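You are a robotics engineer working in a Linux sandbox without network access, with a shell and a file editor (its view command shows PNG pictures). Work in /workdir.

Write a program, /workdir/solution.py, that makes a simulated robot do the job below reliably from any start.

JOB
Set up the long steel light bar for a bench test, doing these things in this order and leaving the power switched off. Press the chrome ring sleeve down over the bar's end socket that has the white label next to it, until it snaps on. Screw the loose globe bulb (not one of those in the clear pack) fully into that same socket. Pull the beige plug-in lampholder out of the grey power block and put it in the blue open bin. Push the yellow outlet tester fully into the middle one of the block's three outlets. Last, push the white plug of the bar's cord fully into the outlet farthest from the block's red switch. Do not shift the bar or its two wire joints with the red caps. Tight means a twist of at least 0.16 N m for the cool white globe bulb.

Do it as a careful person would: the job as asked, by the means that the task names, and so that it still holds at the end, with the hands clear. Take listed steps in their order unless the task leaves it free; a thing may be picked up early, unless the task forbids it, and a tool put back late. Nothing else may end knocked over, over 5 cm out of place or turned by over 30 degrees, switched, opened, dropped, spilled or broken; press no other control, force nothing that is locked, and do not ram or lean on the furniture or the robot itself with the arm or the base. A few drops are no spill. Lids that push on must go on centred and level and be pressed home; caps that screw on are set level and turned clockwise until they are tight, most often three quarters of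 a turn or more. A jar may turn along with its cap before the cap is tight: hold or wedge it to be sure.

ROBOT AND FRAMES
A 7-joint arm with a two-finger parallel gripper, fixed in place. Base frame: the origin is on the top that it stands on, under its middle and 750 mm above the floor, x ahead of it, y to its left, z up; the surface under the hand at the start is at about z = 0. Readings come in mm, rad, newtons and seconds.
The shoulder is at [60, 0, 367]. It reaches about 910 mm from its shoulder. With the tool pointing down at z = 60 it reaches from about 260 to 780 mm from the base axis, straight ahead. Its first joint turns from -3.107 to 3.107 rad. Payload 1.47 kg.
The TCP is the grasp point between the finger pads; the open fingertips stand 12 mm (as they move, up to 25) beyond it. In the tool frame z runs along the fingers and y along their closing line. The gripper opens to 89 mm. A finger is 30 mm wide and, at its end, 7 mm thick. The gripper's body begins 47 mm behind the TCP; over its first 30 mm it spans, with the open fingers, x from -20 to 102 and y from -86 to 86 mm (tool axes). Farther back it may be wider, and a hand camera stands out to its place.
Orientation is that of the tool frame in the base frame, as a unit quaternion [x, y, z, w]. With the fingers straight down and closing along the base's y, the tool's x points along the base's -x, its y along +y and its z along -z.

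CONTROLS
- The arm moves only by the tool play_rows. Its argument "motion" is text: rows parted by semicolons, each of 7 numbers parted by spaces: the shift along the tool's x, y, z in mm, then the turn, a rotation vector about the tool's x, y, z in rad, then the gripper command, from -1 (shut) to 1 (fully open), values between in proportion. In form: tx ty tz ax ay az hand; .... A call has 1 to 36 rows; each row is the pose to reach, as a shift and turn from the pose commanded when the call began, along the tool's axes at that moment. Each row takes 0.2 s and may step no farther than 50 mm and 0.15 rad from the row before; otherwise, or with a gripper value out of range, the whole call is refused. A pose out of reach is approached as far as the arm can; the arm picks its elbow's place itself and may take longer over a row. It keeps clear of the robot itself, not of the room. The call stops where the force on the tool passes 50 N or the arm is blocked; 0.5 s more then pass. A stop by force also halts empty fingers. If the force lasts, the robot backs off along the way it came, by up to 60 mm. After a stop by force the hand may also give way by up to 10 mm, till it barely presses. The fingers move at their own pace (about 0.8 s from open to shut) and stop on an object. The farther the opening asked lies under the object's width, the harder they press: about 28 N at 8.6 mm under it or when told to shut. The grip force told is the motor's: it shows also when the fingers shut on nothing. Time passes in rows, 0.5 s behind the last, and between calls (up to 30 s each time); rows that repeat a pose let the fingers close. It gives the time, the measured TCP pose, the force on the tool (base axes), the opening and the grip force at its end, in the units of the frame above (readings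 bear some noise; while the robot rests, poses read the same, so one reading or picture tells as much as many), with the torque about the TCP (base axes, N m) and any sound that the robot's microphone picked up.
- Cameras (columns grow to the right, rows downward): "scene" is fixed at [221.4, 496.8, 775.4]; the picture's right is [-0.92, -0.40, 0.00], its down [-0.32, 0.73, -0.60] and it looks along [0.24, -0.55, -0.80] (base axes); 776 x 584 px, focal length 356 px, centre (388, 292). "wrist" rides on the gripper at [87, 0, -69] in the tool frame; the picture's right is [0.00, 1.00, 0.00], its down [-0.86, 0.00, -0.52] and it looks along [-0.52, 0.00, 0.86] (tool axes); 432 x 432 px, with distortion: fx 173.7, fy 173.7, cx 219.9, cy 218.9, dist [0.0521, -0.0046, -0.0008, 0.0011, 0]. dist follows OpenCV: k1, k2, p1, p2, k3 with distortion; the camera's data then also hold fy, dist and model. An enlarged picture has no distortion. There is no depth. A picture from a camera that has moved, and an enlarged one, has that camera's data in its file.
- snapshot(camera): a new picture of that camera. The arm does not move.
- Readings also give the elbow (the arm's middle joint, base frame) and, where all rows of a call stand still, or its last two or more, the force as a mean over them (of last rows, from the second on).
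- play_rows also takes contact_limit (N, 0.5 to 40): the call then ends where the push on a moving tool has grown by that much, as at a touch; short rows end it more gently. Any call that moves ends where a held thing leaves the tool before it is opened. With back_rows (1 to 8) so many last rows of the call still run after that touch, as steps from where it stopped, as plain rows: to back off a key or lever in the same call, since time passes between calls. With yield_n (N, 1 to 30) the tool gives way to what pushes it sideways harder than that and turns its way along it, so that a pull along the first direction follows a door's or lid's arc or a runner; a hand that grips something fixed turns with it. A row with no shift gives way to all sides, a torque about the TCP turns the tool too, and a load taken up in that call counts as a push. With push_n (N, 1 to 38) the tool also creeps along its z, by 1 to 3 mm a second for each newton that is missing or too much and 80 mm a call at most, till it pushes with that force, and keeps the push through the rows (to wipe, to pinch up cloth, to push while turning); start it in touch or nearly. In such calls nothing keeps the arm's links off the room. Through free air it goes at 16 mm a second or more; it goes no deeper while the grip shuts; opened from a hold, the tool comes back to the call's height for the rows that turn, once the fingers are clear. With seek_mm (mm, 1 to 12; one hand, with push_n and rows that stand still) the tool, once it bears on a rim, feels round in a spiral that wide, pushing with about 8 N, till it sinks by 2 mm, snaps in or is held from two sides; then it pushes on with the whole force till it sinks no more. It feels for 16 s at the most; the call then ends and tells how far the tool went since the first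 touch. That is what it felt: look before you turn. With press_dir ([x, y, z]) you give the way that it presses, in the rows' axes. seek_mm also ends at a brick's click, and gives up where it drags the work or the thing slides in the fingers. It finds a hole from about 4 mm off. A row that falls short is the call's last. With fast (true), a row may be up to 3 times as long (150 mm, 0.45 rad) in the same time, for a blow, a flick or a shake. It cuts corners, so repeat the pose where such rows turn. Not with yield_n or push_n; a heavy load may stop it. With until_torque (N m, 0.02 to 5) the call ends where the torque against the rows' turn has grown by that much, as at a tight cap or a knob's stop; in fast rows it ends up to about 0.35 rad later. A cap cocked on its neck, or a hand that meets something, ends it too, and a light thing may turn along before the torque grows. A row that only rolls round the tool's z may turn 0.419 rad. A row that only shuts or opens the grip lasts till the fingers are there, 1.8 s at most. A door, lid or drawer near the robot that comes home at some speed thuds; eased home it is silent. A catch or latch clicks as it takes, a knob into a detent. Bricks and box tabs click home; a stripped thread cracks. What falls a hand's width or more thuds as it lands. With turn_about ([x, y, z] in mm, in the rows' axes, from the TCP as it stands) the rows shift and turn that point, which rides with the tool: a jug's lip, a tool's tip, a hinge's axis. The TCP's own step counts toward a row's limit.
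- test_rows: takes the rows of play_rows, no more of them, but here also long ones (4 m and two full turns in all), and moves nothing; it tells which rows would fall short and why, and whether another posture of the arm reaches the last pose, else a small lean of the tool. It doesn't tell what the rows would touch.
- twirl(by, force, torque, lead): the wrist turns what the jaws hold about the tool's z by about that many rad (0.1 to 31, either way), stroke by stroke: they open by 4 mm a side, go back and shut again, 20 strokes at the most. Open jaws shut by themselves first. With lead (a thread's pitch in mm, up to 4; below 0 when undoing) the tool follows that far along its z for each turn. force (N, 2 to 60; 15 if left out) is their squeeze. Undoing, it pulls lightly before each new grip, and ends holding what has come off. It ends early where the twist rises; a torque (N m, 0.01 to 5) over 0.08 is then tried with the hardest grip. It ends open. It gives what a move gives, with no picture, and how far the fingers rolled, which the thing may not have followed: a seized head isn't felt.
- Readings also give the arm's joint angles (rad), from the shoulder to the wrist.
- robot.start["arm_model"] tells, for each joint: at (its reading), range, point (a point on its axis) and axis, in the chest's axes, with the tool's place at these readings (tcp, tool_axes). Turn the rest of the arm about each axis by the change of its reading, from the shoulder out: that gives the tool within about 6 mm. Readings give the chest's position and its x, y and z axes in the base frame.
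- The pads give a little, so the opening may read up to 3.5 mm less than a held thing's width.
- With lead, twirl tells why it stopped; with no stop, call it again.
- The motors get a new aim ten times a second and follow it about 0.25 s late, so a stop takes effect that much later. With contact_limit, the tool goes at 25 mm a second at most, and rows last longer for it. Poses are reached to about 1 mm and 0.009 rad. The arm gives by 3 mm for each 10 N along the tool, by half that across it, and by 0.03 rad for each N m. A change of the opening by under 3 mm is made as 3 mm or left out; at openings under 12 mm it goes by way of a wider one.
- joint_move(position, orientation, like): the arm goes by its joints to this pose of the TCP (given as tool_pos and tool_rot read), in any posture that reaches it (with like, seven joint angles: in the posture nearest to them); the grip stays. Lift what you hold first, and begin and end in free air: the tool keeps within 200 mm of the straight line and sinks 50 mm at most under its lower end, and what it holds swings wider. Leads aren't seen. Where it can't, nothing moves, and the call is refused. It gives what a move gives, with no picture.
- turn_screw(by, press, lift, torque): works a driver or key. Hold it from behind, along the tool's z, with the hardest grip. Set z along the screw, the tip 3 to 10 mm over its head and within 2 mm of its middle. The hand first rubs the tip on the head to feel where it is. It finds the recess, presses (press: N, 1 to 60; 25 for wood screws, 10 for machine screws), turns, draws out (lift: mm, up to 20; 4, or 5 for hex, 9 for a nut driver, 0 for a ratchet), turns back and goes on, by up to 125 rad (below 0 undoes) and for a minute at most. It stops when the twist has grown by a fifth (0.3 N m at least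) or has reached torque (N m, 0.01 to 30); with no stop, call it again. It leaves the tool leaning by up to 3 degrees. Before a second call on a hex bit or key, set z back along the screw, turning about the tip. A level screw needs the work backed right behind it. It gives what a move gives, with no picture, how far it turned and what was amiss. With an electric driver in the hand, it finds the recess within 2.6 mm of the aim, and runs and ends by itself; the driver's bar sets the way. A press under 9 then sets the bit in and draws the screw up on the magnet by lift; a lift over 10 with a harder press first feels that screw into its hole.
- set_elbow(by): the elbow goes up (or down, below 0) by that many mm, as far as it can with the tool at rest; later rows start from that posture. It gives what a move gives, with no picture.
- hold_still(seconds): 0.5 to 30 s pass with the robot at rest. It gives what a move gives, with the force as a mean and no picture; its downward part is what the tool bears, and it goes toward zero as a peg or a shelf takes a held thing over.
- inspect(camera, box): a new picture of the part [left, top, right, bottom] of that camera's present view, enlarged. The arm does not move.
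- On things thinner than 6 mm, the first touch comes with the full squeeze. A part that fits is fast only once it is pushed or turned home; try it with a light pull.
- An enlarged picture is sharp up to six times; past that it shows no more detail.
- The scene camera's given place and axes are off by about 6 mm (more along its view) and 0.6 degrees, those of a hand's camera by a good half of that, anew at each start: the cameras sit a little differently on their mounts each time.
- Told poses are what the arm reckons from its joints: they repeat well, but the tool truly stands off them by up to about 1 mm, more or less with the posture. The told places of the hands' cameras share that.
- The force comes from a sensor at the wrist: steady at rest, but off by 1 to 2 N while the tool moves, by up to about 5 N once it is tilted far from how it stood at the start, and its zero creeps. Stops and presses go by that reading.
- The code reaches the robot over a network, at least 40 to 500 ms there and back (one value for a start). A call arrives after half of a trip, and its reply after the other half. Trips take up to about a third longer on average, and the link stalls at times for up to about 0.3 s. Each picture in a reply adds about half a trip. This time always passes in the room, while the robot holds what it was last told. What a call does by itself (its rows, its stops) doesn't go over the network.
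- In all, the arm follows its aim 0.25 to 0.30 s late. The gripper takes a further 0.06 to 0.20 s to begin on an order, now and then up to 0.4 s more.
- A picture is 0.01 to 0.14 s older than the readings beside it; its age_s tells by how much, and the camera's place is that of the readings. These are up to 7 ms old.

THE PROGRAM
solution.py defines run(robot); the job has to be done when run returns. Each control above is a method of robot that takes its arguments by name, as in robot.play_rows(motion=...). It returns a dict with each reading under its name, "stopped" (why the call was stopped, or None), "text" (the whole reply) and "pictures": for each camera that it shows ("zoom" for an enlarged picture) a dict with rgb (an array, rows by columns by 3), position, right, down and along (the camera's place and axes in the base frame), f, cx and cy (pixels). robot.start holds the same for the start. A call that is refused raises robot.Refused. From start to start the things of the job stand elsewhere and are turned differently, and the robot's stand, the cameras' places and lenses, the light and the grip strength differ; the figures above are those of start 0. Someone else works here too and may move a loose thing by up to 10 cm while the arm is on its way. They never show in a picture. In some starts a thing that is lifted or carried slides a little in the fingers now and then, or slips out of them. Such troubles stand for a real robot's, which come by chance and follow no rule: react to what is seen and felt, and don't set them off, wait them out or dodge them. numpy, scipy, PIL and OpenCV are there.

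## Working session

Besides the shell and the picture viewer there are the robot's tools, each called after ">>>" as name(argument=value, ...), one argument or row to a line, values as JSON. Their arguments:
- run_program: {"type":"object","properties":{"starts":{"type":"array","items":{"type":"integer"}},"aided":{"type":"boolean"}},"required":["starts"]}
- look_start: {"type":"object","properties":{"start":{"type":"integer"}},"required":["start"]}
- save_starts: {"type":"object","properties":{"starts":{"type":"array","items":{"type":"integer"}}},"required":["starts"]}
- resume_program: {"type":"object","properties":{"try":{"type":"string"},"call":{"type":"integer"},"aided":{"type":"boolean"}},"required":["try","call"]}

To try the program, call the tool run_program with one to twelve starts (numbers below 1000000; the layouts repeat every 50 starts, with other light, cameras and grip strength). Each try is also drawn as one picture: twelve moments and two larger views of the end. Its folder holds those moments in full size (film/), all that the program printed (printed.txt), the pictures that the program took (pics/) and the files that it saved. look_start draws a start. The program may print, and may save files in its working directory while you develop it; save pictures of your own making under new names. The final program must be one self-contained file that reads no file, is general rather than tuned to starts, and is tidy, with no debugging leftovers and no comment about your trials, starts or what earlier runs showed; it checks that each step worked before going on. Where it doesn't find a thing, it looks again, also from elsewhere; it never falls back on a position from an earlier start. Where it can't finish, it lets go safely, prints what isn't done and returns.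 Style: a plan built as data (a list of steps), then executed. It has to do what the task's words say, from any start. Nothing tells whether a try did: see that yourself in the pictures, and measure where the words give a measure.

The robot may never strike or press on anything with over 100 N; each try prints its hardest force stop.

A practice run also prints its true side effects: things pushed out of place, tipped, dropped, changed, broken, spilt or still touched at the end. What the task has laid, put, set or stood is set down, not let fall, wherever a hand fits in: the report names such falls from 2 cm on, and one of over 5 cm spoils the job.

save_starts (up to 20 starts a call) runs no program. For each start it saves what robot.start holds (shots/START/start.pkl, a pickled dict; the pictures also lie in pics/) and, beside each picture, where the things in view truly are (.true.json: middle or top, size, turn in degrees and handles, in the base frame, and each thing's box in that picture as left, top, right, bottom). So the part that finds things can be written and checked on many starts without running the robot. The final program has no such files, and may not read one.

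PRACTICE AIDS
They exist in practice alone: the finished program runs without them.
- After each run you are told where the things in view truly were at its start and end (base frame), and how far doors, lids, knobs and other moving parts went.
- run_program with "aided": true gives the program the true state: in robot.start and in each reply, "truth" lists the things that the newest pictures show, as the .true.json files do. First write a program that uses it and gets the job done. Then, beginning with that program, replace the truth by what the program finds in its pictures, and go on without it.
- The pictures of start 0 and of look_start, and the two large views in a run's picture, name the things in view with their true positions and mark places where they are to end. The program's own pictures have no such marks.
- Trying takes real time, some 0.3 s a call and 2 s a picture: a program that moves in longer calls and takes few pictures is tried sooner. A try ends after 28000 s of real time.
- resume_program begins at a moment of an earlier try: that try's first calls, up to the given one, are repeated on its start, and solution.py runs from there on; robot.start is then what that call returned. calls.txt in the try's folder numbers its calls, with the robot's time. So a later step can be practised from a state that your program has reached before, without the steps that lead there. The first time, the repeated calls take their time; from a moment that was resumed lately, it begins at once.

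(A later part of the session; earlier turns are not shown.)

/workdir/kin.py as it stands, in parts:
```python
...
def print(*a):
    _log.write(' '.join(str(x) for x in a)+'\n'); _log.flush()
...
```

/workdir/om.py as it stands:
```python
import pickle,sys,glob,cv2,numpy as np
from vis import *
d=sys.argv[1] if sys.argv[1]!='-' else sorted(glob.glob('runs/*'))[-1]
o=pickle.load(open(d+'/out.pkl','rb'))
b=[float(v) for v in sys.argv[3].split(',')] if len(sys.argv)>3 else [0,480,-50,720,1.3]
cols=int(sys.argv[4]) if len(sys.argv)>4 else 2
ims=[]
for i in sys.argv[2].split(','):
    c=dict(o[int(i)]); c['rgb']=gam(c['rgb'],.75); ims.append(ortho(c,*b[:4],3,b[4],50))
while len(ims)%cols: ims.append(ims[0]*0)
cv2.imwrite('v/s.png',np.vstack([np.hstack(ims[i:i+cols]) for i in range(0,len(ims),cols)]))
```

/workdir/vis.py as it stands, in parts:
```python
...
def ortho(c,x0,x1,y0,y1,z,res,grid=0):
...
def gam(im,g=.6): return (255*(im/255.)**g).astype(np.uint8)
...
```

View /workdir/start0/pics/000_scene.png

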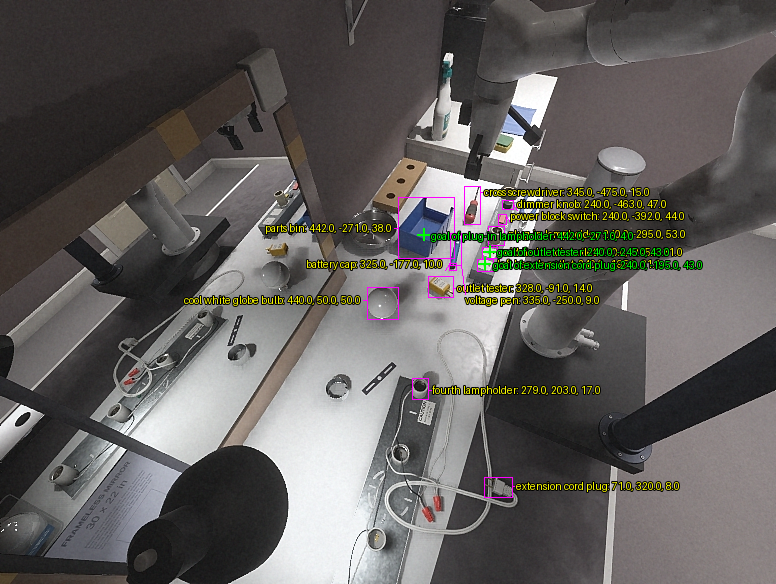

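```bash
cd /workdir; cat > tab3.py <<'E'
import json,glob,pickle,numpy as np
names=['fourth lampholder','chrome socket sleeve','cool white globe bulb','outlet tester','extension cord plug','middle bench outlet','parts bin']
alln=set()
for s in range(35):
    d={}
    for f in glob.glob(f'shots/{s}/pics/*.true.json'):
        for t in json.load(open(f))['things']:
            if 'centre' in t: d[t['name']]=t; alln.add(t['name'])
    st=pickle.load(open(f'shots/{s}/start.pkl','rb'))
    def f(n):
        t=[v for k,v in d.items() if n in k]
        if not t: return '-'.ljust(16)
        t=t[0]; return ('%d,%d/%s'%(t['centre'][0],t['centre'][1],int(t['yaw']) if 'yaw' in t else '')).ljust(16)
    print('%2d'%s,*[f(n) for n in ['fourth','sleeve','cool white','tester','cord plug','middle b','parts bin']],np.round(st['tool_pos']),np.round(st['pictures']['scene']['position']))
print(alln)
st=pickle.load(open('shots/0/start.pkl','rb')); print(st.keys()); print(st['pictures']['wrist'].keys()); print(st['arm_model'])
E
python tab3.py
```

```text
 0 279,203/         -                440,50/-90       328,-91/-107     71,320/-91       240,-245/-90     442,-271/-6      [ 322. -210.  328.] [221. 497. 775.]
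 1 279,203/         -                440,50/-90       328,-91/-107     71,320/-91       240,-245/-90     -                [533.   5. 370.] [220. 645. 616.]
 2 279,603/         -                440,450/-90      329,309/-107     71,720/-91       240,155/-90      423,158/178      [267. 292. 322.] [221. 648. 615.]
 3 279,203/         -                -                328,-91/-107     71,320/-91       240,-245/-90     472,-422/176     [ 362. -345.  307.] [220. 496. 616.]
 4 279,603/         -                -                328,309/-107     71,720/-91       240,155/-90      -                [105. 345. 336.] [ 222. -496.  617.]
 5 279,203/         -                -                328,-91/-107     71,320/-91       240,-245/-90     466,-406/-8      [ 416. -273.  377.] [ 50. 645. 617.]
 6 279,253/         -                440,100/-90      328,-41/-107     71,370/-91       240,-195/-90     471,-337/179     [ 448. -116.  321.] [222. 647. 615.]
 7 279,153/         -                440,0/-90        328,-141/-107    71,270/-91       240,-295/-90     463,-437/163     [ 398. -240.  302.] [220. 496. 616.]
 8 279,253/         448,327/-90      440,100/-90      328,-41/-107     71,370/-91       240,-195/-90     449,-215/179     [461.  39. 285.] [222. 497. 615.]
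 9 229,253/         398,327/-90      390,100/-90      278,-41/-107     21,370/-91       190,-195/-90     -                [369. 125. 385.] [222. 498. 615.]
10 279,253/         448,327/-90      -                328,-41/-107     71,370/-91       240,-195/-90     -                [330. 346. 368.] [ 51. 646. 776.]
11 279,253/         -                440,100/-90      328,-41/-107     71,370/-91       240,-195/-90     445,-287/-3      [ 422. -175.  314.] [ 52. 646. 616.]
12 279,603/         -                -                329,309/-107     71,720/-91       240,155/-90      -                [ 40. 423. 344.] [398. 648. 775.]
13 279,203/         -                440,50/-90       328,-91/-107     71,320/-91       240,-245/-90     -                [ 363. -252.  285.] [ 50. 646. 616.]
14 279,253/         448,327/-90      440,100/-90      328,-41/-107     71,370/-91       240,-195/-90     -                [367. 161. 329.] [ 52. 497. 616.]
15 279,203/         448,277/-90      440,50/-90       328,-91/-107     71,320/-91       240,-245/-90     463,-402/7       [461. -41. 276.] [218. 496. 616.]
16 229,203/         -                390,50/-90       278,-91/-107     21,320/-91       190,-245/-90     422,-457/-179    [ 433. -142.  316.] [221. 646. 616.]
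17 279,603/         -                -                329,309/-107     71,720/-91       240,155/-90      480,-33/180      [452.  98. 323.] [ 55. 647. 611.]
18 279,253/         -                -                328,-41/-107     71,370/-91       240,-195/-90     -                [250. 276. 377.] [397. 648. 775.]
19 279,203/         -                440,50/-90       328,-91/-107     71,320/-91       240,-245/-90     444,-350/3       [ 450. -207.  323.] [221. 496. 616.]
20 279,203/         -                440,50/-90       328,-91/-107     71,320/-91       240,-245/-90     -                [ 449. -113.  380.] [ 50. 496. 616.]
21 279,203/         -                -                328,-91/-107     71,320/-91       240,-245/-90     440,-259/-180    [ 391. -247.  382.] [ 53. 647. 616.]
22 279,203/         -                440,50/-90       328,-91/-107     71,320/-91       240,-245/-90     445,-324/5       [ 364. -143.  383.] [220. 646. 776.]
23 279,253/         448,327/-90      440,100/-90      328,-41/-107     71,370/-91       240,-195/-90     -                [445. 128. 339.] [218. 645. 617.]
24 229,253/         398,327/-90      390,100/-90      278,-41/-107     21,370/-91       190,-195/-90     -                [340. 307. 329.] [ 52. 498. 615.]
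25 279,203/         448,277/-90      440,50/-90       328,-91/-107     71,320/-91       240,-245/-90     -                [381.  92. 359.] [ 53. 498. 775.]
26 229,203/         -                390,50/-90       278,-91/-107     21,320/-91       190,-245/-90     -                [ 435. -158.  386.] [ 51. 645. 617.]
27 279,253/         448,327/-90      -                328,-41/-107     71,370/-91       240,-195/-90     -                [391. 363. 377.] [ 50. 646. 616.]
28 279,203/         -                -                328,-91/-107     71,320/-91       240,-245/-90     474,-396/175     [ 290. -278.  290.] [222. 497. 615.]
29 279,203/         -                440,50/-90       328,-91/-107     71,320/-91       240,-245/-90     -                [ 411. -116.  331.] [ 53. 647. 616.]
30 279,253/         447,327/-90      440,100/-90      328,-41/-107     71,370/-91       240,-195/-90     -                [434. 312. 319.] [221. 497. 615.]
31 279,153/         -                -                328,-141/-107    71,270/-91       240,-295/-90     464,-450/178     [ 389. -298.  370.] [ 53. 498. 776.]
32 279,203/         448,277/-90      440,50/-90       328,-91/-107     71,320/-91       240,-245/-90     -                [347. 142. 306.] [ 52. 497. 775.]
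33 279,203/         -                -                328,-91/-107     71,320/-91       240,-245/-90     440,-145/175     [ 470. -255.  287.] [222. 497. 616.]
34 279,253/         448,327/-90      440,100/-90      328,-41/-107     71,370/-91       240,-195/-90     -                [474. 245. 290.] [ 52. 497. 615.]
{'desk lamp button', 'plug-in lampholder', 'extension cord', 'live cord tail', 'chrome socket sleeve', 'power block switch', 'split cord end', 'desk lamp shade', 'torch', 'mounting crossbar', 'neutral cord tail', 'outlet tester', 'test button', 'voltage pen', 'white lead', 'voltage pen button', 'third lampholder', 'fourth lampholder', 'left bench outlet', 'black lead', 'dimmer knob', 'cardboard bulb tray', 'pliers', 'reset button', 'battery cap', 'parts dish', 'parts bin', 'cross screwdriver', 'middle bench outlet', 'vanity light bar', 'packed mirror', 'extension cord plug', 'cool white globe bulb'}
dict_keys(['stopped', 'text', 'time', 'tool_pos', 'tool_rot', 'contact_force', 'moment', 'gripper_width', 'finger_force', 'joint angles', 'elbow', 'chest position', 'chest axes', 'pictures', 'arm_model'])
dict_keys(['position', 'right', 'down', 'along', 'f', 'cx', 'cy', 'fy', 'dist', 'model', 'age_s', 'rgb'])
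{'at': [-0.93916, -0.47351, 0.23353, 2.47645, 0.11746, 1.13028, 2.36108], 'range': [[-3.05433, 3.05433], [-2.02458, 2.05949], [-3.05433, 3.05433], [-0.05236, 3.15905], [-3.05433, 3.05433], [-1.65806, 3.10669], [-3.05433, 3.05433]], 'point': [[60.0, 0.0, 0.0], [60.0, 0.0, 0.0], [-18.9, 107.8, 260.8], [17.7, 78.3, 284.1], [267.5, -156.4, 207.6], [267.5, -156.4, 207.6], [321.6, -209.8, 110.6]], 'axis': [[0.0, 0.0, 1.0], [0.807, 0.5905, 0.0], [-0.2693, 0.368, 0.89], [0.6635, 0.7407, -0.1055], [0.6426, -0.6365, -0.4265], [0.7038, 0.7104, 0.0004], [0.0003, 0.0003, -1.0]], 'slides': [False, False, False, False, False, False, False], 'tcp': [321.6, -209.8, -39.2], 'tool_axes': [[-1.0, 0.0003, -0.0003], [0.0003, 1.0, 0.0003], [0.0003, 0.0003, -1.0]]}
```

```bash
cd /workdir; python - <<'E'
import pickle,cv2,numpy as np
from vis import gam
o=pickle.load(open('runs/004_start0/out.pkl','rb')); print(o.keys())
ims=[cv2.resize(gam(c['rgb'],.8)[...,::-1],(432,432)) for c in o.values()]
while len(ims)%4: ims.append(ims[0]*0)
cv2.imwrite('v/s.png',np.vstack([np.hstack(ims[i:i+4]) for i in range(0,len(ims),4)]))
E
```

```text
dict_keys(['block', 'tester', 'bulb', 'socket', 'socket2', 'sleeve', 'sleeve2', 'plug'])Traceback (most recent call last):
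  File "<stdin>", line 4, in <module>
TypeError: tuple indices must be integers or slices, not str
```

View /workdir/v/s.png

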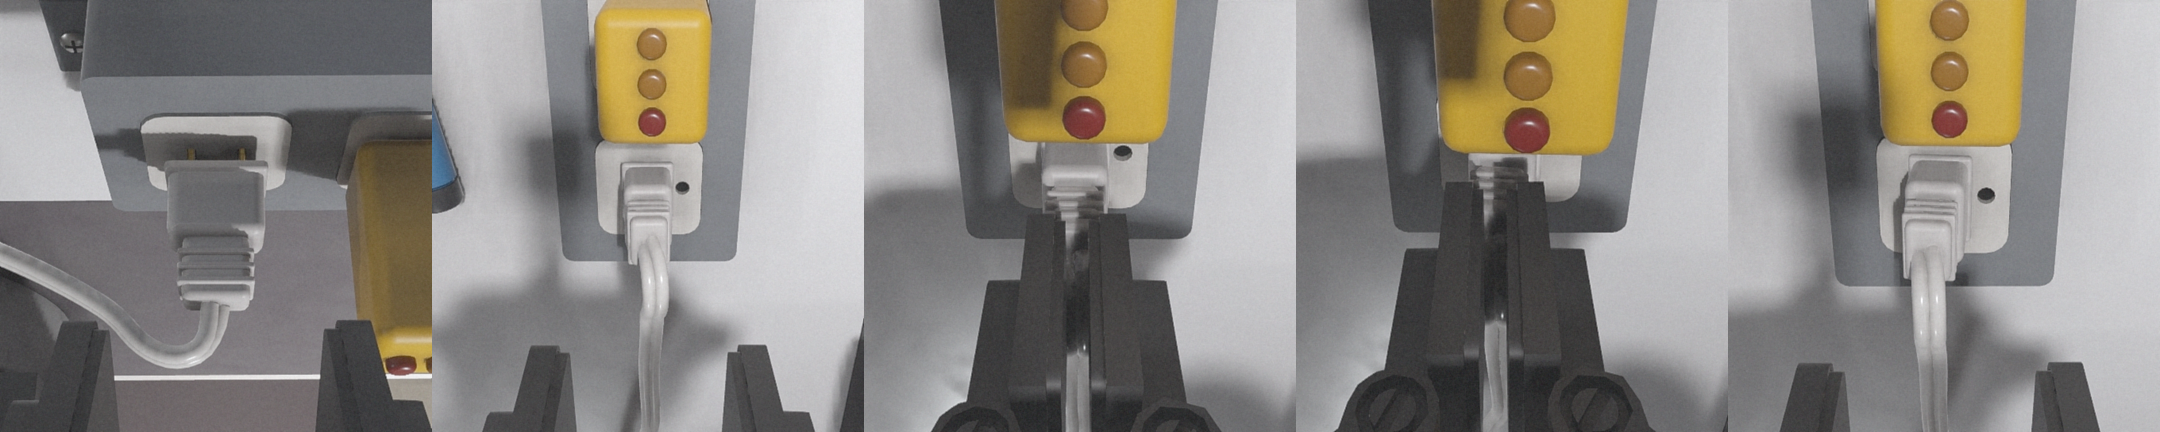

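```bash
cd /workdir; python - <<'E'
import pickle,cv2,numpy as np
from vis import gam
o=pickle.load(open('runs/004_start0/out.pkl','rb')); print([ (type(v),len(v),[type(x) for x in v]) for v in o.values()][:2])
def find(v):
    if isinstance(v,dict):
        if 'rgb' in v: return [v]
        return sum([find(x) for x in v.values()],[])
    if isinstance(v,(list,tuple)): return sum([find(x) for x in v],[])
    return []
ims=[cv2.resize(gam(find(c)[-1]['rgb'],.8)[...,::-1],(432,432)) for c in o.values()]
while len(ims)%4: ims.append(ims[0]*0)
cv2.imwrite('v/s.png',np.vstack([np.hstack(ims[i:i+4]) for i in range(0,len(ims),4)]))
E
```

```text
[(<class 'tuple'>, 2, [<class 'dict'>, <class 'dict'>]), (<class 'tuple'>, 2, [<class 'dict'>, <class 'dict'>])]
```

View /workdir/v/s.png

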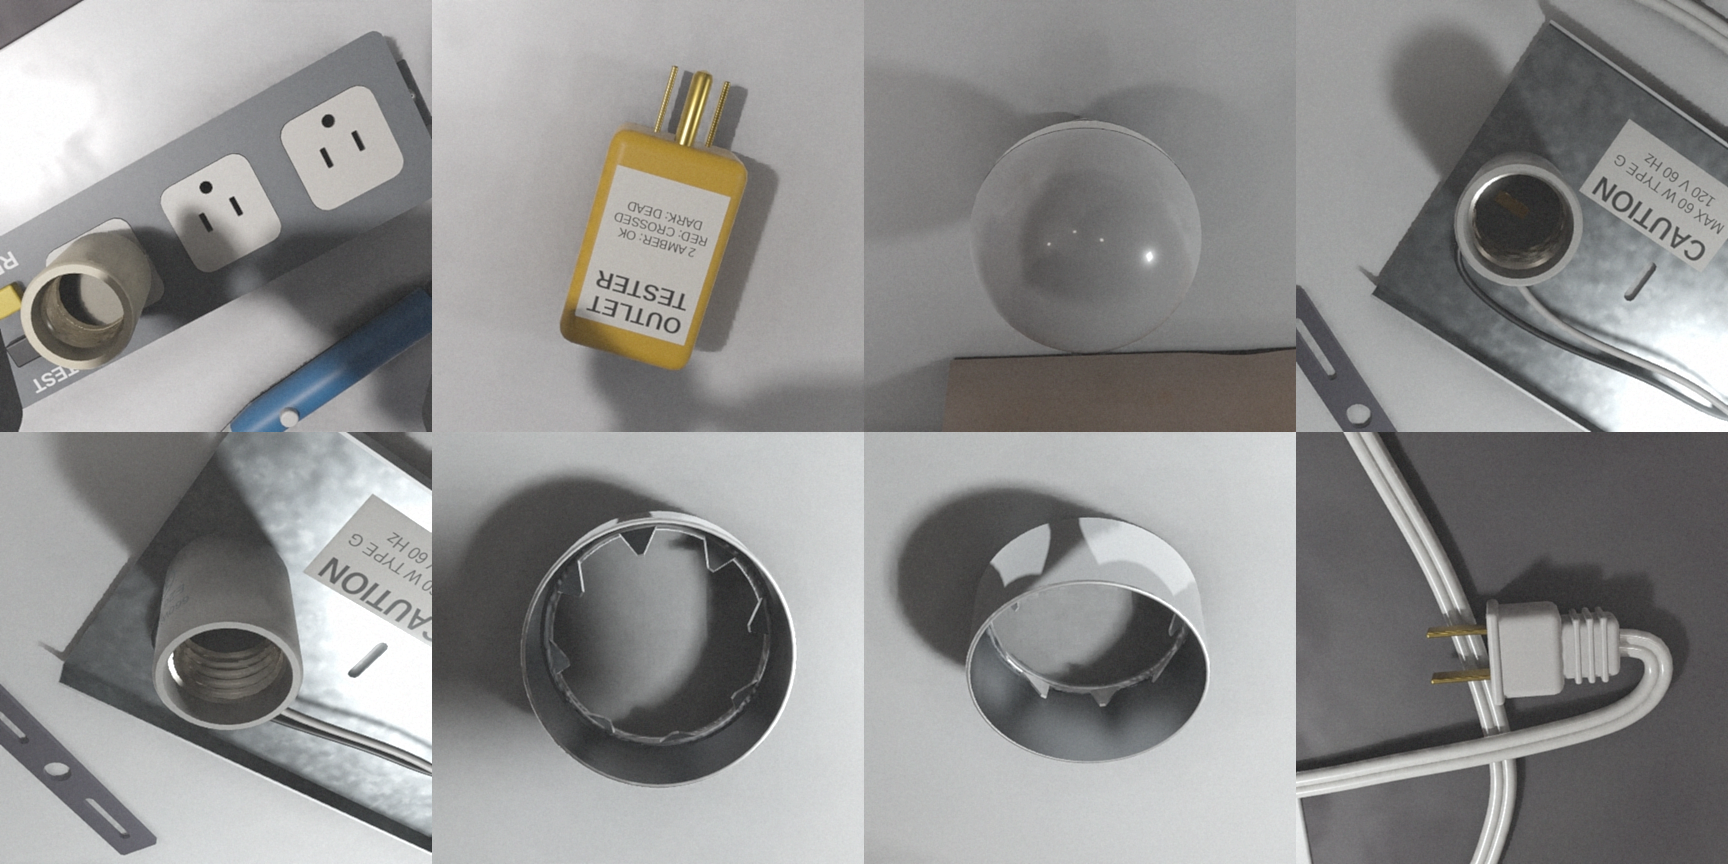

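```bash
cd /workdir; ls runs/042_start50 runs/042_start50/pics | head -40; for r in 034_start1 035_start1 037_start2; do echo $r; grep -E "CAPS|strand|G " runs/$r/log.txt | cut -c1-200; python -c "
import pickle
o=pickle.load(open('runs/$r/out.pkl','rb')); print(len(o))"; done; python om.py runs/035_start1 0,1,2,3 -100,520,-100,700,1.6 2
```

```text
runs/042_start50:
calls.txt
film
film.png
log.txt
out.pkl
pics
printed.txt
solution.py

runs/042_start50/pics:
332_zoom.json
332_zoom.png
335_zoom.json
335_zoom.png
339_zoom.json
339_zoom.png
353_zoom.json
353_zoom.png
357_zoom.json
357_zoom.png
034_start1
CAPS [('extensio', [399.0, 162.0, 43.0], -160.0), ('split co', [4.0, 1.0, 0.0], -90.0)]
CAPS [('extensio', [399.0, 62.0, 43.0], -160.0), ('split co', [4.0, 1.0, 0.0], -89.0)]
CAPS [('extensio', [328.0, -58.0, 83.0], -149.0), ('split co', [3.0, -21.0, 0.0], -95.0)]
CAPS [('extensio', [256.0, -168.0, 92.0], -120.0)]
CAPS [('extensio', [237.0, -215.0, 78.0], -90.0)]
7
035_start1
CAPS [('white', [0.0, 1.0, 0.0]), ('split', [4.0, 1.0, 0.0]), ('black', [4.0, 2.0, 0.0])]
CAPS [('white', [0.0, 1.0, 0.0]), ('black', [4.0, 2.0, 0.0])]
CAPS [('black', [4.0, 2.0, 0.0]), ('white', [0.0, 1.0, 0.0]), ('vanit', [0.0, 0.0, 0.0])]
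CAPS [('black', [4.0, 2.0, 0.0]), ('white', [0.0, 1.0, 0.0]), ('vanit', [0.0, 0.0, 0.0])]
CAPS [('split', [4.0, 1.0, 0.0]), ('vanit', [0.0, 0.0, 0.0])]
CAPS [('split', [4.0, 1.0, 0.0])]
CAPS [('split', [4.0, 1.0, 0.0])]
CAPS [('split', [4.0, 1.0, 0.0])]
CAPS []
CAPS []
11
037_start2
CAPS [('split', [5.0, 1.0, 0.0])]
CAPS [('split', [2.0, 3.0, 0.0])]
2
```

View /workdir/v/s.png

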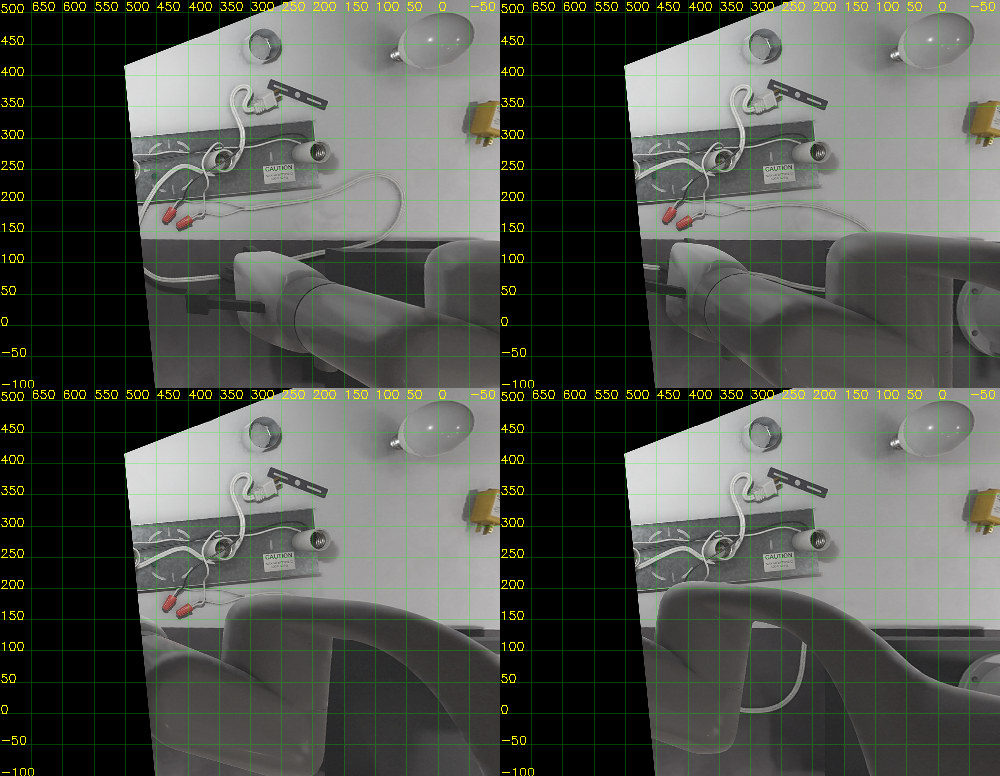

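```bash
cd /workdir; sed -n '/^def run/,$p' runs/035_start1/solution.py; sed -n '/^def run/,$p' runs/037_start2/solution.py; python - <<'E'
import pickle,cv2,numpy as np
from vis import *
o=pickle.load(open('runs/035_start1/out.pkl','rb'))
st=pickle.load(open('shots/1/start.pkl','rb'))['pictures']['scene']
ims=[]
for c in [st]+[o[i] for i in (4,5,7,9,10)]:
    c=dict(c); c['rgb']=gam(c['rgb'],.75); ims.append(ortho(c,-100,520,-300,700,3,1.6,50))
cv2.imwrite('v/s.png',np.vstack([np.hstack(ims[i:i+3]) for i in range(0,6,3)]))
E
```

```text
def run(robot):
    a=Arm(robot); N='extension cord plug'; out=[]; snap=snapper(a,N,out); a.hand=0
    a.move([90,255,110],T(0,115)); a.grip(36)
    a.move([90,255,20],step=10,contact_limit=3); a.move(a.p+[0,0,1]); a.grip(0); a.move(a.p+[0,0,20],step=10)
    for q,az in (([90,340,60],95),([100,430,60],85),([125,520,55],75),([140,575,35],65)):
        a.move(q,T(0,az),step=15); wide(robot,out)
    a.grip(36); a.move(a.p+[0,0,100]); a.move([170,440,250],T(0,90)); r=robot.snapshot(camera='wrist'); out.append(r['pictures']['wrist'])
    a.move([365,250,150],T(0,20)); wide(robot,out)
    o=pose([363,265,8],hdir(np.radians(-61)),UP)
    p,R=hold(o,-90,1,(2,-5),23)
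    a.move(p+[0,0,90],R); a.grip(36)
    a.move(p,step=10,contact_limit=5); a.grip(0); z=a.p[2]; a.move(p+[0,0,25],step=10)
    for q,az in (([350,160,75],-70),([330,60,80],-70),([290,-40,80],-60),([260,-120,100],-30),([240,-195,105],0)):
        a.move(q,T(0,az),step=15); wide(robot,out)
    pickle.dump(out,open('out.pkl','wb'))
def run(robot):
    a=Arm(robot); N='extension cord plug'; out=[]; snap=snapper(a,N,out); O=np.array([0,400,0.])
    W=lambda: wide(robot,out,O)
    tipat(a,O+[120,460,8],T(0,85),step=15)
    a.grip(36); a.move(a.p+[0,-60,80]); a.move(O+[200,200,200],T(10,70)); a.move(O+[330,50,200],T(0,20)); W()
    tipat(a,O+[362,259,90],T(0,-61),23); tipat(a,O+[362,259,2],T(0,-61),23,step=10,contact_limit=5); a.grip(0); a.move(a.p+[0,0,25],step=10)
    for q,az in (([370,160,50],-70),([360,60,50],-70),([370,0,50],-70)):
        tipat(a,O+q,T(0,az),23,step=15)
    a.move(a.p-[0,0,60],step=8,contact_limit=2); a.grip(45); a.move(a.p+[0,0,130]); W(); tr(a,N,O+[370,0,0])
```

View /workdir/v/s.png

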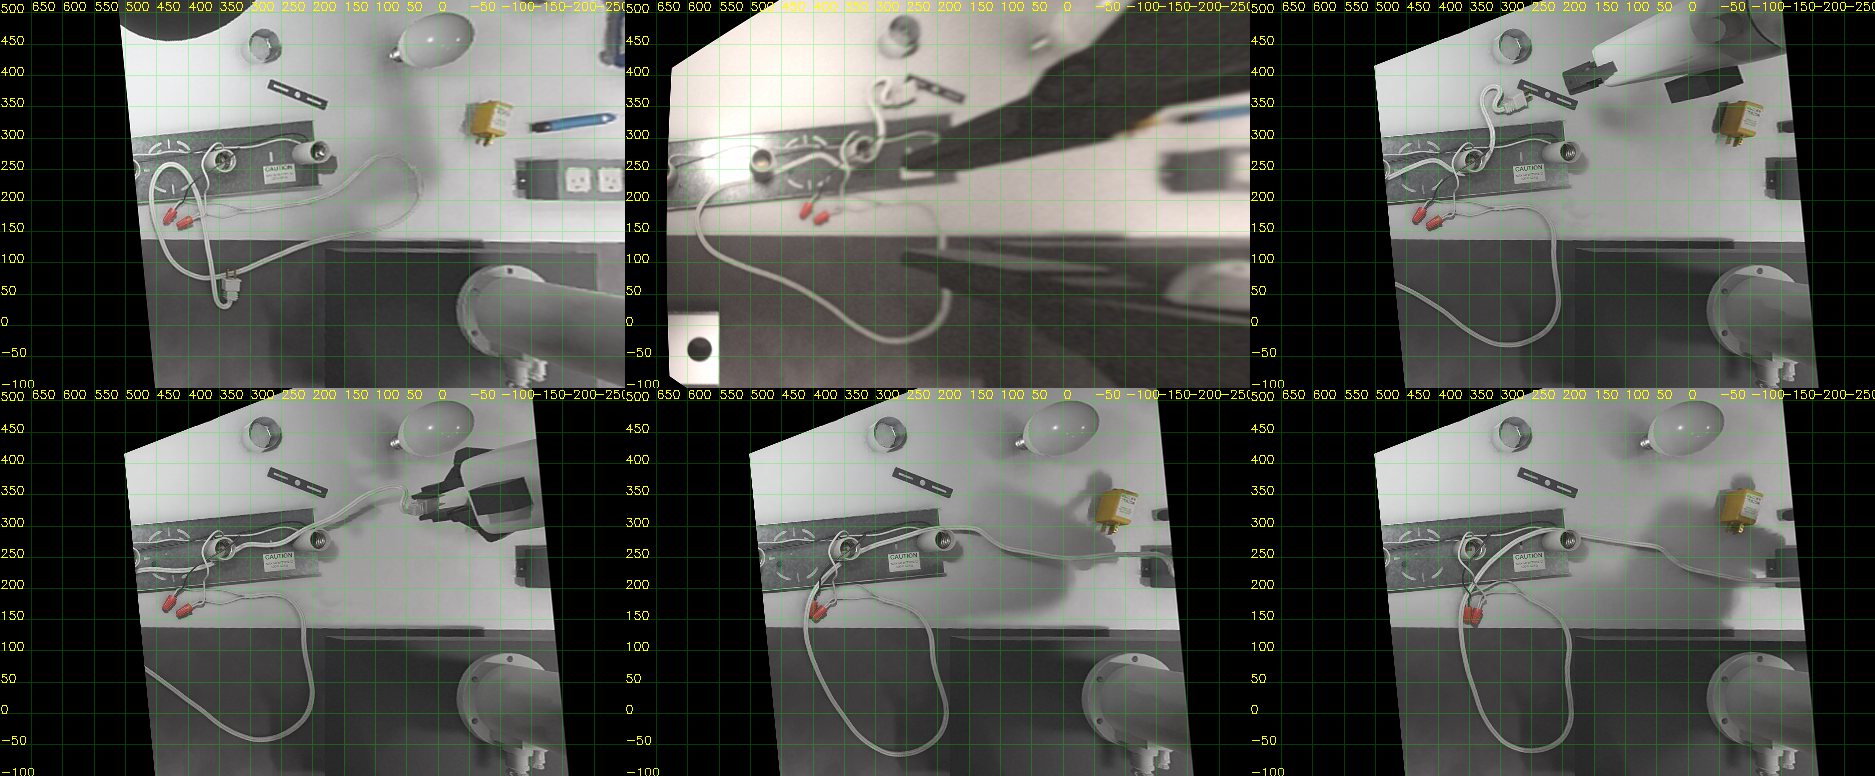

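```bash
mkdir -p /workdir/src; cd /workdir; cat > src/1_geometry.py <<'E'
"""Sets up a steel light bar for a bench test.

The hand camera finds every thing; the arm then works through the list of
steps in build_plan(). Lengths are in mm, forces in N and named angles in
degrees. All places are in the base frame unless a thing's own frame is named.
"""
import itertools
from collections import namedtuple

import cv2
import numpy as np
from scipy import ndimage, optimize
from scipy.spatial.transform import Rotation

UP = np.array([0.0, 0.0, 1.0])
norm = np.linalg.norm


class Trouble(Exception):
    """Something did not go as it should; the step may be tried again."""


# ---------------------------------------------------------------- geometry

def unit(v):
    v = np.asarray(v, float)
    return v / np.maximum(norm(v, axis=-1, keepdims=True), 1e-9)


def level(azimuth):
    """The level direction with this azimuth."""
    return np.array([np.cos(np.radians(azimuth)), np.sin(np.radians(azimuth)), 0.0])


def azimuth_of(v):
    return np.degrees(np.arctan2(v[1], v[0]))


def wrapped(angle):
    return (angle + 180) % 360 - 180


def turn(axis, angle):
    return cv2.Rodrigues(unit(axis) * np.radians(angle))[0]


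def turn_vector(R):
    return Rotation.from_matrix(R).as_rotvec()


def axes_from(z, x):
    """The rotation with this z axis whose x axis lies nearest to x."""
    z = unit(z)
    x = unit(x - z * (z @ x))
    return np.column_stack([x, np.cross(z, x), z])


def pointing_down(azimuth, tilt=0.0):
    """Tool axes with the camera on the side of azimuth and the fingers tilted to that side."""
    return turn(UP, azimuth) @ turn([0, 1, 0], -tilt) @ np.diag([1.0, -1.0, -1.0])


def grid(*spans):
    return np.array(list(itertools.product(*spans)), float)


class Pose:
    """A position and a rotation. Calling it takes points from its frame to the outer one."""

    def __init__(self, p=(0, 0, 0), R=np.eye(3)):
        self.p, self.R = np.array(p, float), np.array(R, float)

    def __call__(self, points):
        return np.asarray(points, float) @ self.R.T + self.p

    def __matmul__(self, other):
        return Pose(self(other.p), self.R @ other.R)

    def local(self, points):
        return (np.asarray(points, float) - self.p) @ self.R

    def inverse(self):
        return Pose(-self.p @ self.R, self.R.T)

    def moved(self, shift):
        return Pose(self.p + shift, self.R)

    def raised(self, height):
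        return self.moved(height * UP)

    def backed(self, distance):
        return self.moved(-distance * self.R[:, 2])

    def angle_to(self, other):
        return np.degrees(norm(turn_vector(self.R.T @ other.R)))

    @property
    def yaw(self):
        return azimuth_of(self.R[:, 0])


def standing(x, y, z=0.0, yaw=0.0):
    return Pose([x, y, z], turn(UP, yaw))
E
cat > src/2_arm.py <<'E'


# ---------------------------------------------------------------- the arm and the room

FULL_OPENING = 88.9
WRIST_LENGTH = 247.0        # from the TCP back to the wrist's bend
LEAST_ELBOW_BEND = 0.82     # rad; the elbow jams where it is stretched straight
HAND_POINTS = np.array(     # corners of the gripper's body and its camera, tool frame
    [(x, side * y, z) for side in (1, -1) for x, y, z in [
        (20, 30, -47), (-20, 30, -47), (38, 45, -80), (-38, 45, -80), (60, 21, -55),
        (100, 21, -61), (116, 21, -87), (90, 21, -110), (-65, 25, -110), (-65, 25, -150)]], float)


def tip_length(width):
    """How far the fingertips stand beyond the TCP at this opening."""
    return np.sqrt(55 ** 2 - (width / 2 - 9) ** 2) - 30


class Kinematics:
    """Joint angles to tool pose and back."""

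    def __init__(self, start):
        model, chest = start["arm_model"], np.array(start["chest position"])
        self.rest = np.array(model["at"])
        self.low, self.high = np.array(model["range"]).T
        self.low[3] = LEAST_ELBOW_BEND
        self.points, self.axes = np.array(model["point"]) + chest, unit(model["axis"])
        self.tool = Pose(np.array(model["tcp"]) + chest, np.array(model["tool_axes"]).T)
        self.shoulder = self.points[1]

    def forward(self, q):
        """The tool's pose, and a point and the direction of each joint's axis."""
        turns = Rotation.from_rotvec(self.axes * (q - self.rest)[:, None]).as_matrix()
        R, t = np.eye(3), np.zeros(3)
        points, axes = np.empty((2, 7, 3))
        for i in range(7):
            points[i], axes[i] = R @ self.points[i] + t, R @ self.axes[i]
            R = R @ turns[i]
            t = points[i] - R @ self.points[i]
        return Pose(t, R) @ self.tool, points, axes

    def solve(self, pose, q):
        """The posture near q that reaches the pose with the elbow up, or None."""
        for attempt in range(45):
            tool, points, axes = self.forward(q)
            miss = np.r_[(pose.p - tool.p) / 300, cv2.Rodrigues(pose.R @ tool.R.T)[0].ravel()]
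            jacobian = np.vstack([np.cross(axes, tool.p - points).T / 300, axes.T])
            inverse = np.linalg.solve(jacobian @ jacobian.T + 1e-3 * np.eye(6), jacobian).T
            step = inverse @ miss
            if attempt < 25:
                ease = np.clip(q, self.low + 0.3, self.high - 0.3) - q
                ease[2] -= 0.5 * q[2]
                step += 0.8 * (ease - inverse @ jacobian @ ease)
            size = np.abs(step).max()
            if size < 0.01 and np.abs(miss).max() < 0.002:
                return q
            q = np.clip(q + step * min(1, 0.5 / max(size, 1e-9)), self.low + 0.03, self.high - 0.03)
        return None

    def postures(self, pose):
        """The different postures that reach a pose."""
        wrist = pose.backed(WRIST_LENGTH).p - self.shoulder
        found = []
        if norm(wrist) > 780:
            return found
        for twist, bend in (0, 1.2), (1.3, 1.0), (-1.3, 1.0), (0, -0.6):
            seed = np.array([np.arctan2(wrist[1], wrist[0]), 0, 0, 2.1, twist, bend, 0])
            x = self.forward(seed)[0].R.T @ pose.R[:, 0]
            roll = np.arctan2(x[1], x[0])
            for seed[6] in [roll] if abs(roll) < 2.2 else [2.6, -2.6]:
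                q = self.solve(pose, seed.copy())
                if q is not None and all(np.abs(q - other).max() > 0.3 for other in found):
                    found.append(q)
        return found

    def strain(self, q):
        """Grows toward the joints' ends and with a swung-out elbow."""
        room = np.minimum(q - self.low, self.high - q)
        room[3] += 0.2
        return 12 * (np.maximum(0.5 - room, 0) ** 2).sum() + 0.5 * q[2] ** 2 + 0.1 * (q[4] ** 2 + q[6] ** 2)


class Room:
    """What the arm has to keep clear of, as named boxes with rounded edges."""

    def __init__(self):
        self.solids = {}
        self.put("table", Pose(), (-2000, -2000, -100), (2000, 2000, 0))

    def put(self, name, pose, low, high, rounding=0.0):
        self.solids[name] = pose, np.array(low, float), np.array(high, float), rounding

    def remove(self, name):
        self.solids.pop(name, None)

    def gaps(self, points, skip=()):
        """Each point's distance from the nearest solid."""
        gaps = np.full(len(points), np.inf)
        for name, (pose, low, high, rounding) in self.solids.items():
            if name not in skip:
                local = pose.local(points)
                beyond = np.maximum(low - local, local - high)
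                gap = norm(np.maximum(beyond, 0), axis=1) + np.minimum(beyond.max(axis=1), 0)
                gaps = np.minimum(gaps, gap - rounding)
        return gaps


class Arm:
    """Plans and makes the moves, and keeps the newest readings."""

    def __init__(self, robot):
        self.robot, self.kin, self.room = robot, Kinematics(robot.start), Room()
        self.take(robot.start)
        self.opening = self.width if self.reply["finger_force"] < 5 else 0.0
        self.room.put("column", Pose(self.kin.shoulder), (0, 0, -400), (0, 0, 30), 70)
        self.room.put("stand", Pose(), (-145, -218, 0), (135, 218, 100))
        eye = np.array(robot.start["pictures"].get("scene", {}).get("position", 2000 * UP))
        post = np.array([-105, np.sign(eye[1]) * 170, eye[2] + 40])
        self.room.put("post", Pose(post), (0, 0, -1000), (0, 0, 0), 30)
        self.room.put("boom", Pose(post, axes_from(eye - post, UP)), (0, 0, 0), (0, 0, norm(eye - post)), 45)

    def take(self, reply):
        self.reply = reply
        self.pose = Pose(reply["tool_pos"], Rotation.from_quat(reply["tool_rot"]).as_matrix())
        self.q, self.width = np.array(reply["joint angles"]), reply["gripper_width"]
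        self.force, self.moment = np.array(reply["contact_force"]), np.array(reply["moment"])
        return reply

    # Planning

    def hand_gap(self, pose, opening, skip=()):
        """The least distance between the hand and the room; fingertips may go near the table."""
        half, tip = opening / 2, tip_length(opening)
        fingers = [(x, side * (half + out), z) for x in (-15, 0, 15) for side in (1, -1)
                   for out, z in ((7, tip), (12, tip - 35), (28, -30), (42, -55))]
        gaps = self.room.gaps(pose(np.vstack([HAND_POINTS, fingers])), (*skip, "table"))
        wrist = self.room.gaps(pose([(0, 0, -z) for z in (120, 160, 200, WRIST_LENGTH)]), skip) - 46
        return min(gaps.min(), wrist.min(), pose(HAND_POINTS)[:, 2].min())

    def link_gap(self, q, skip=()):
        """The least distance between the forearm and the room."""
        points = self.kin.forward(q)[1]
        forearm = np.linspace(points[3], points[4], 7)
        return min(self.room.gaps(forearm[:4], (*skip, "column")).min(),
                   self.room.gaps(forearm[4:], skip).min()) - 55

    def rate(self, path, opening, skip=()):
        """The cost and the first posture of the best way to follow these poses in one go."""
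        best = np.inf, None
        gap = min(self.hand_gap(pose, opening, skip) for pose in path)
        if gap < 3:
            return best
        for first in self.kin.postures(path[0]):
            q, worst, least = first, 0.0, gap
            for pose in path:
                before, q = q, self.kin.solve(pose, q)
                if q is None or np.abs(q - before).max() > 1.7:
                    break
                worst, least = max(worst, self.kin.strain(q)), min(least, self.link_gap(q, skip) + 3)
            else:
                cost = worst + max(0.0, 20 - least) / 10 + 0.01 * ((first - self.q) ** 2).sum()
                if least >= 3 and cost < best[0]:
                    best = cost, first
        return best

    def choose(self, options, opening, skip=(), good=0.5):
        """Picks among (penalty, paths, label); gives the label and its first path's posture.

        Every path of an option has to be within reach. A cost within `good` of
        the best that could still come ends the search.
        """
        best = np.inf, None, None
        for penalty, paths, label in sorted(options, key=lambda option: option[0]):
            if penalty + good >= best[0]:
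                break
            total, postures = penalty, []
            for path in paths:
                cost, q = self.rate(path, opening, skip)
                total += cost / len(paths)
                postures.append(q)
                if total >= best[0]:
                    break
            else:
                best = total, label, postures[0]
        if best[2] is None:
            raise Trouble("no way to reach it")
        return best[1:]

    def travel_gap(self, q):
        tool = self.kin.forward(q)[0]
        load = self.room.gaps(tool([(0, 0, 30)]))[0] - 35
        return min(self.hand_gap(tool, self.width), self.link_gap(q), load)

    def is_free(self, a, b):
        """Whether the joints can go straight from posture a to posture b."""
        needed = min(25, self.travel_gap(a) - 4, self.travel_gap(b) - 4)
        count = int(np.abs(b - a).max() / 0.1) + 3
        return all(self.travel_gap(q) >= needed for q in np.linspace(a, b, count)[1:-1])

    def route(self, goal):
        """Postures that lead to the goal, by way of raised ones where the straight way is blocked."""
        def raised(q):
            return np.array([q[0], -0.35, 0, 2.2, 0, 1.3, q[6]])

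        here = self.q
        routes = [[], [raised((here + goal) / 2)], [raised(here)], [raised(goal)], [raised(here), raised(goal)]]
        lifted = np.array([0, -0.3, 0, 0, 0, 0, 0])
        routes += [[here + lifted, goal + lifted], [here + lifted, raised(here), raised(goal), goal + lifted]]
        for between in routes:
            stops = [here, *between, goal]
            if all(self.is_free(a, b) for a, b in zip(stops, stops[1:])):
                return stops
        raise Trouble("no free way for the arm")

    # Moving

    def travel(self, pose, goal):
        """Goes through free air to a pose, in the given posture."""
        stops = self.route(goal)
        postures = [q for a, b in zip(stops, stops[1:])
                    for q in np.linspace(a, b, int(np.abs(b - a)[:6].max() / 0.6) + 2)[1:]]
        for q in postures:
            tool = pose if q is postures[-1] else self.kin.forward(q)[0]
            quaternion = Rotation.from_matrix(tool.R).as_quat()
            try:
                self.take(self.robot.joint_move(position=tool.p.tolist(), orientation=quaternion.tolist(),
                                                like=q.tolist()))
            except self.robot.Refused as refusal:
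                raise Trouble(f"a move was refused: {refusal}") from None
            if self.reply["stopped"]:
                raise Trouble(f"a move was stopped: {self.reply['stopped']}")

    def play(self, rows, **options):
        """Plays rows of a shift and a turn along the tool's axes, with the present grip."""
        hand = np.clip(2 * self.opening / FULL_OPENING - 1, -1, 1)
        motion = "; ".join(" ".join(f"{value:.4f}" for value in (*row, hand)) for row in rows)
        return self.take(self.robot.play_rows(motion=motion, **options))

    def rows_through(self, poses, stride):
        rows = [np.zeros(6)]
        for pose in poses:
            end = np.r_[self.pose.local(pose.p), turn_vector(self.pose.R.T @ pose.R)]
            change = end - rows[-1]
            count = int(max(norm(change[:3]) / stride, norm(change[3:]) / min(0.13, stride / 150))) + 1
            rows += list(np.linspace(rows[-1], end, count + 1)[1:])
        return rows[1:]

    def line(self, pose, stride=40.0, touch=None):
        """Goes straight to a pose. With touch, a push of that size ends it; tells whether one did."""
        options = {"contact_limit": touch} if touch else {}
        while True:
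            rows = self.rows_through([pose], stride)
            stopped = self.play(rows[:36], **options)["stopped"]
            if stopped:
                return True
            if "out of reach" in self.reply["text"] and norm(self.pose.p - pose.p) > 3:
                raise Trouble("the arm fell short of a pose")
            if len(rows) <= 36:
                return False

    def settle(self, pose, within=0.4):
        """Takes out what is left between the tool and a pose close by."""
        for _ in range(4):
            if norm(self.pose.p - pose.p) < within and self.pose.angle_to(pose) < 0.5:
                return
            self.line(pose, stride=10)

    def grip(self, opening):
        """Sets the opening (0 shuts the fingers on what lies between them) and gives the width."""
        self.opening = opening
        self.play(np.zeros((2, 6)))
        return self.width

    def heard(self, sound):
        return any("heard" in line and sound in line for line in self.reply["text"].splitlines())
E
cat > src/3_eye.py <<'E'


# ---------------------------------------------------------------- pictures

class View:
    """A picture with its camera; `mount` corrects the camera's told place on the tool."""

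    def __init__(self, picture, tool, width, mount):
        self.rgb, self.tool, self.width = picture["rgb"], tool, width
        axes = np.column_stack([picture["right"], picture["down"], picture["along"]])
        self.told = tool.inverse() @ Pose(picture["position"], axes)
        self.focal = np.array([picture["f"], picture.get("fy", picture["f"])])
        self.centre = np.array([picture["cx"], picture["cy"]]) - 0.5
        self.distortion = picture.get("dist", np.zeros(5))
        self.set_mount(mount)
        self.fields = {}

    def set_mount(self, mount):
        self.camera = self.tool @ mount @ self.told

    def project(self, points):
        """Pixel places of points; those behind the camera land far outside."""
        local = self.camera.local(points)
        depth = np.maximum(local[..., 2], 1e-3)
        x, y = np.clip(local[..., 0] / depth, -2, 2), np.clip(local[..., 1] / depth, -2, 2)
        k1, k2, p1, p2, _ = self.distortion
        r = x * x + y * y
        gain = 1 + k1 * r + k2 * r * r
        return self.centre + self.focal * np.stack([x * gain + 2 * p1 * x * y + p2 * (r + 2 * x * x),
                                                    y * gain + 2 * p2 * x * y + p1 * (r + 2 * y * y)], axis=-1)


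class Eye:
    """The hand camera."""

    def __init__(self, arm):
        self.arm, self.mount = arm, Pose()
        self.lens = self.view_of(arm.robot.snapshot(camera="wrist"), "wrist")

    def view_of(self, reply, name):
        self.arm.take(reply)
        return View(reply["pictures"][name], self.arm.pose, self.arm.width, self.mount)

    def wide(self):
        return self.view_of(self.arm.robot.snapshot(camera="wrist"), "wrist")

    def zoom(self, point, radius):
        """An enlarged picture of what lies within radius of a point."""
        self.lens.tool = self.arm.pose
        self.lens.set_mount(self.mount)
        size = self.lens.rgb.shape[0]
        middle = self.lens.project(point)
        half = np.clip(self.lens.focal[0] * radius / max(self.lens.camera.local(point)[2], 1), 36, size / 2)
        u, v = np.clip(middle, half, size - half)
        box = [int(u - half), int(v - half), int(u + half), int(v + half)]
        return self.view_of(self.arm.robot.inspect(camera="wrist", box=box), "zoom")

    def pose_to_see(self, point, distance, azimuth, slant=0.0):
        """The tool pose from which the camera looks at a point, slanted from azimuth's side."""
        told = self.lens.told
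        inward = np.degrees(np.arctan2(-told.R[0, 2], told.R[2, 2]))
        R = pointing_down(azimuth, inward - slant)
        return Pose(point - R @ told([0, 0, distance]), R)
E
cat > dev.py <<'E'


# ================================================================ development only
import pickle as _pickle, time as _time, traceback as _tb
np.set_printoptions(precision=1, suppress=True, linewidth=220)
_LOG = open('log.txt', 'w'); _SHOTS = []; _T0 = _time.process_time()
def log(*a):
    _LOG.write(' '.join(str(x) for x in a) + '\n'); _LOG.flush()
def _caller():
    return '>'.join(f.name for f in _tb.extract_stack()[:-2] if f.name not in ('<module>', 'run', '_run', 'call', 'play', 'wrap', '<lambda>', 'view_of') and 'solution' in f.filename)[-70:]
class Recorder:
    def __init__(s, robot):
        s._r = robot; s.start = robot.start; s.Refused = robot.Refused; s.n = 0
    def __getattr__(s, name):
        def call(**kw):
            s.n += 1
            try: r = getattr(s._r, name)(**kw)
            except s.Refused as e:
                log('#%d' % s.n, name, 'REFUSED', e, _caller()); raise
            known = ('time', 'tool_', 'contact_force', 'moment', 'gripper_w', 'finger_f', 'joint angles', 'elbow', 'joints allow', 'chest', 'truth', 'mean force', 'stops so far', 'picture', 'zoom', 'wrist')
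            extra = [l[:150] for l in r['text'].split('\n') if l and not l.startswith(known)]
            if name in ('inspect', 'snapshot'):
                pic = list(r['pictures'].values())[-1]
                _SHOTS.append(dict(n=s.n, tag=_caller(), pic=pic, p=r['tool_pos'], rot=r['tool_rot'], w=r['gripper_width'], truth=r.get('truth')))
                log('#%d' % s.n, 'pic', len(_SHOTS) - 1, _caller())
            elif 'tool_pos' in r:
                log('#%d' % s.n, name[:5], _caller(), 't%.0f' % r['time'], np.array(r['tool_pos']), 'F', np.array(r['contact_force']), 'M', r['moment'], 'w', r['gripper_width'], 'q', np.round(r['joint angles'], 2).tolist(), extra or '')
            else: log('#%d' % s.n, name, r['text'])
            return r
        return call
_run = run
def run(robot):
    try: _run(Recorder(robot))
    except Exception: log(_tb.format_exc()); print(_tb.format_exc())
    finally:
        log('CPU', _time.process_time() - _T0); _pickle.dump(_SHOTS, open('shots.pkl', 'wb'))
E
cat > exp.py <<'E'
def run(robot):
    arm=Arm(robot); eye=Eye(arm)
    O=np.array([t['centre'] for t in robot.start['truth'] if t['name']=='fourth lampholder'][0])-[279,203,17]
    log('OFFSET',O)
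    def go(opts):
        pose,q=arm.choose([(c,[[p]],p) for c,p in opts],arm.width); arm.travel(pose,q)
    arm.room.put('things',Pose(O),(150,-560,0),(560,700,110))
    azs=[-50,10,65]
    if azimuth_of(arm.pose.p)>10: azs=azs[::-1]
    for az in azs:
        go([(0,Pose(arm.kin.shoulder*[1,1,0]+334*level(az)+311*UP,pointing_down(az,15)))]); eye.wide()
    arm.room.remove('things')
    for n,lo,hi in [('bulb',(400,10,0),(480,90,100)),('block',(205,-500,0),(275,-160,45)),('lh',(220,-315,0),(260,-275,81)),('mirror',(560,-30,0),(600,740,600)),('lamp',(297,470,310),(470,640,500))]: arm.room.put(n,Pose(O),lo,hi)
    def see(P,d,slant=15,daz=0):
        P=O+P; az=azimuth_of(P-arm.kin.shoulder)+daz
        go([(abs(a)/60+abs(s-slant)/15,eye.pose_to_see(P,d,az+a,s)) for a in (0,30,-30,60,-60) for s in (slant,slant+15,slant-15,slant-30,slant-45)]); return P
    for d,s,a in ((260,20,0),(190,30,70),(190,30,-70),(170,10,0),(260,35,130)):
        P=see([240,-220,40],d,s,a); eye.zoom(P,60)
    P=see([440,-300,60],300,10); eye.wide()
    P=see([328,-91,14],200,20); eye.wide(); eye.zoom(P,55)
    P=see([440,50,61],210,20); eye.wide(); eye.zoom(P,55)
    P=see([279,203,41],300,10); eye.wide(); eye.zoom(P,100)
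    P=see([279,203,41],190,20); eye.zoom(P,40)
    P=see([447,277,22],190,15); eye.wide(); eye.zoom(P,40)
    P=see([110,340,8],280,10); eye.wide(); eye.zoom(P,130)
    P=see([71,320,8],190,20); eye.zoom(P,45)
E
cat > build.sh <<'E'
#!/bin/bash
# build.sh final | dev | exp
cd /workdir
case $1 in
 final) cat src/*.py > solution.py;;
 dev) cat src/*.py dev.py > solution.py; [ -f hooks.py ] && cat hooks.py >> solution.py;;
 exp) cat src/*.py exp.py dev.py > solution.py; [ -f hooks.py ] && cat hooks.py >> solution.py;;
esac
cat src/*.py > lib.py
python -m py_compile solution.py && wc -l solution.py
E
chmod +x build.sh; ./build.sh exp; python - <<'E'
from lib import *
import pickle,time
st=pickle.load(open('shots/0/start.pkl','rb'))
k=Kinematics(st)
print(pointing_down(180), [tip_length(w) for w in (77,50,23,0,88.9)])
t=time.time(); print(k.postures(Pose([240,-195,100],pointing_down(-90))),time.time()-t)
t=time.time(); print(k.postures(Pose([447,677,100],pointing_down(60,20))),time.time()-t)
E
```

```text
503 solution.py
[[-1.0000000e+00  1.2246468e-16  0.0000000e+00]
 [ 1.2246468e-16  1.0000000e+00  0.0000000e+00]
 [ 0.0000000e+00  0.0000000e+00 -1.0000000e+00]] [np.float64(16.419284785528525), np.float64(22.62128846769148), np.float64(24.943152439589774), np.float64(24.258639865002145), np.float64(12.051129592437825)]
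[array([-8.24984629e-01, -5.75781232e-02, -4.04118477e-04,  2.96858902e+00,
       -1.39338567e-04,  2.30671401e-01,  7.45613544e-01])] 0.00799417495727539
[array([ 1.05203966e+00,  1.20603946e+00, -6.35189339e-04,  9.25629811e-01,
       -1.59964977e-03,  6.60541995e-01,  5.82981912e-03])] 0.005718231201171875
```

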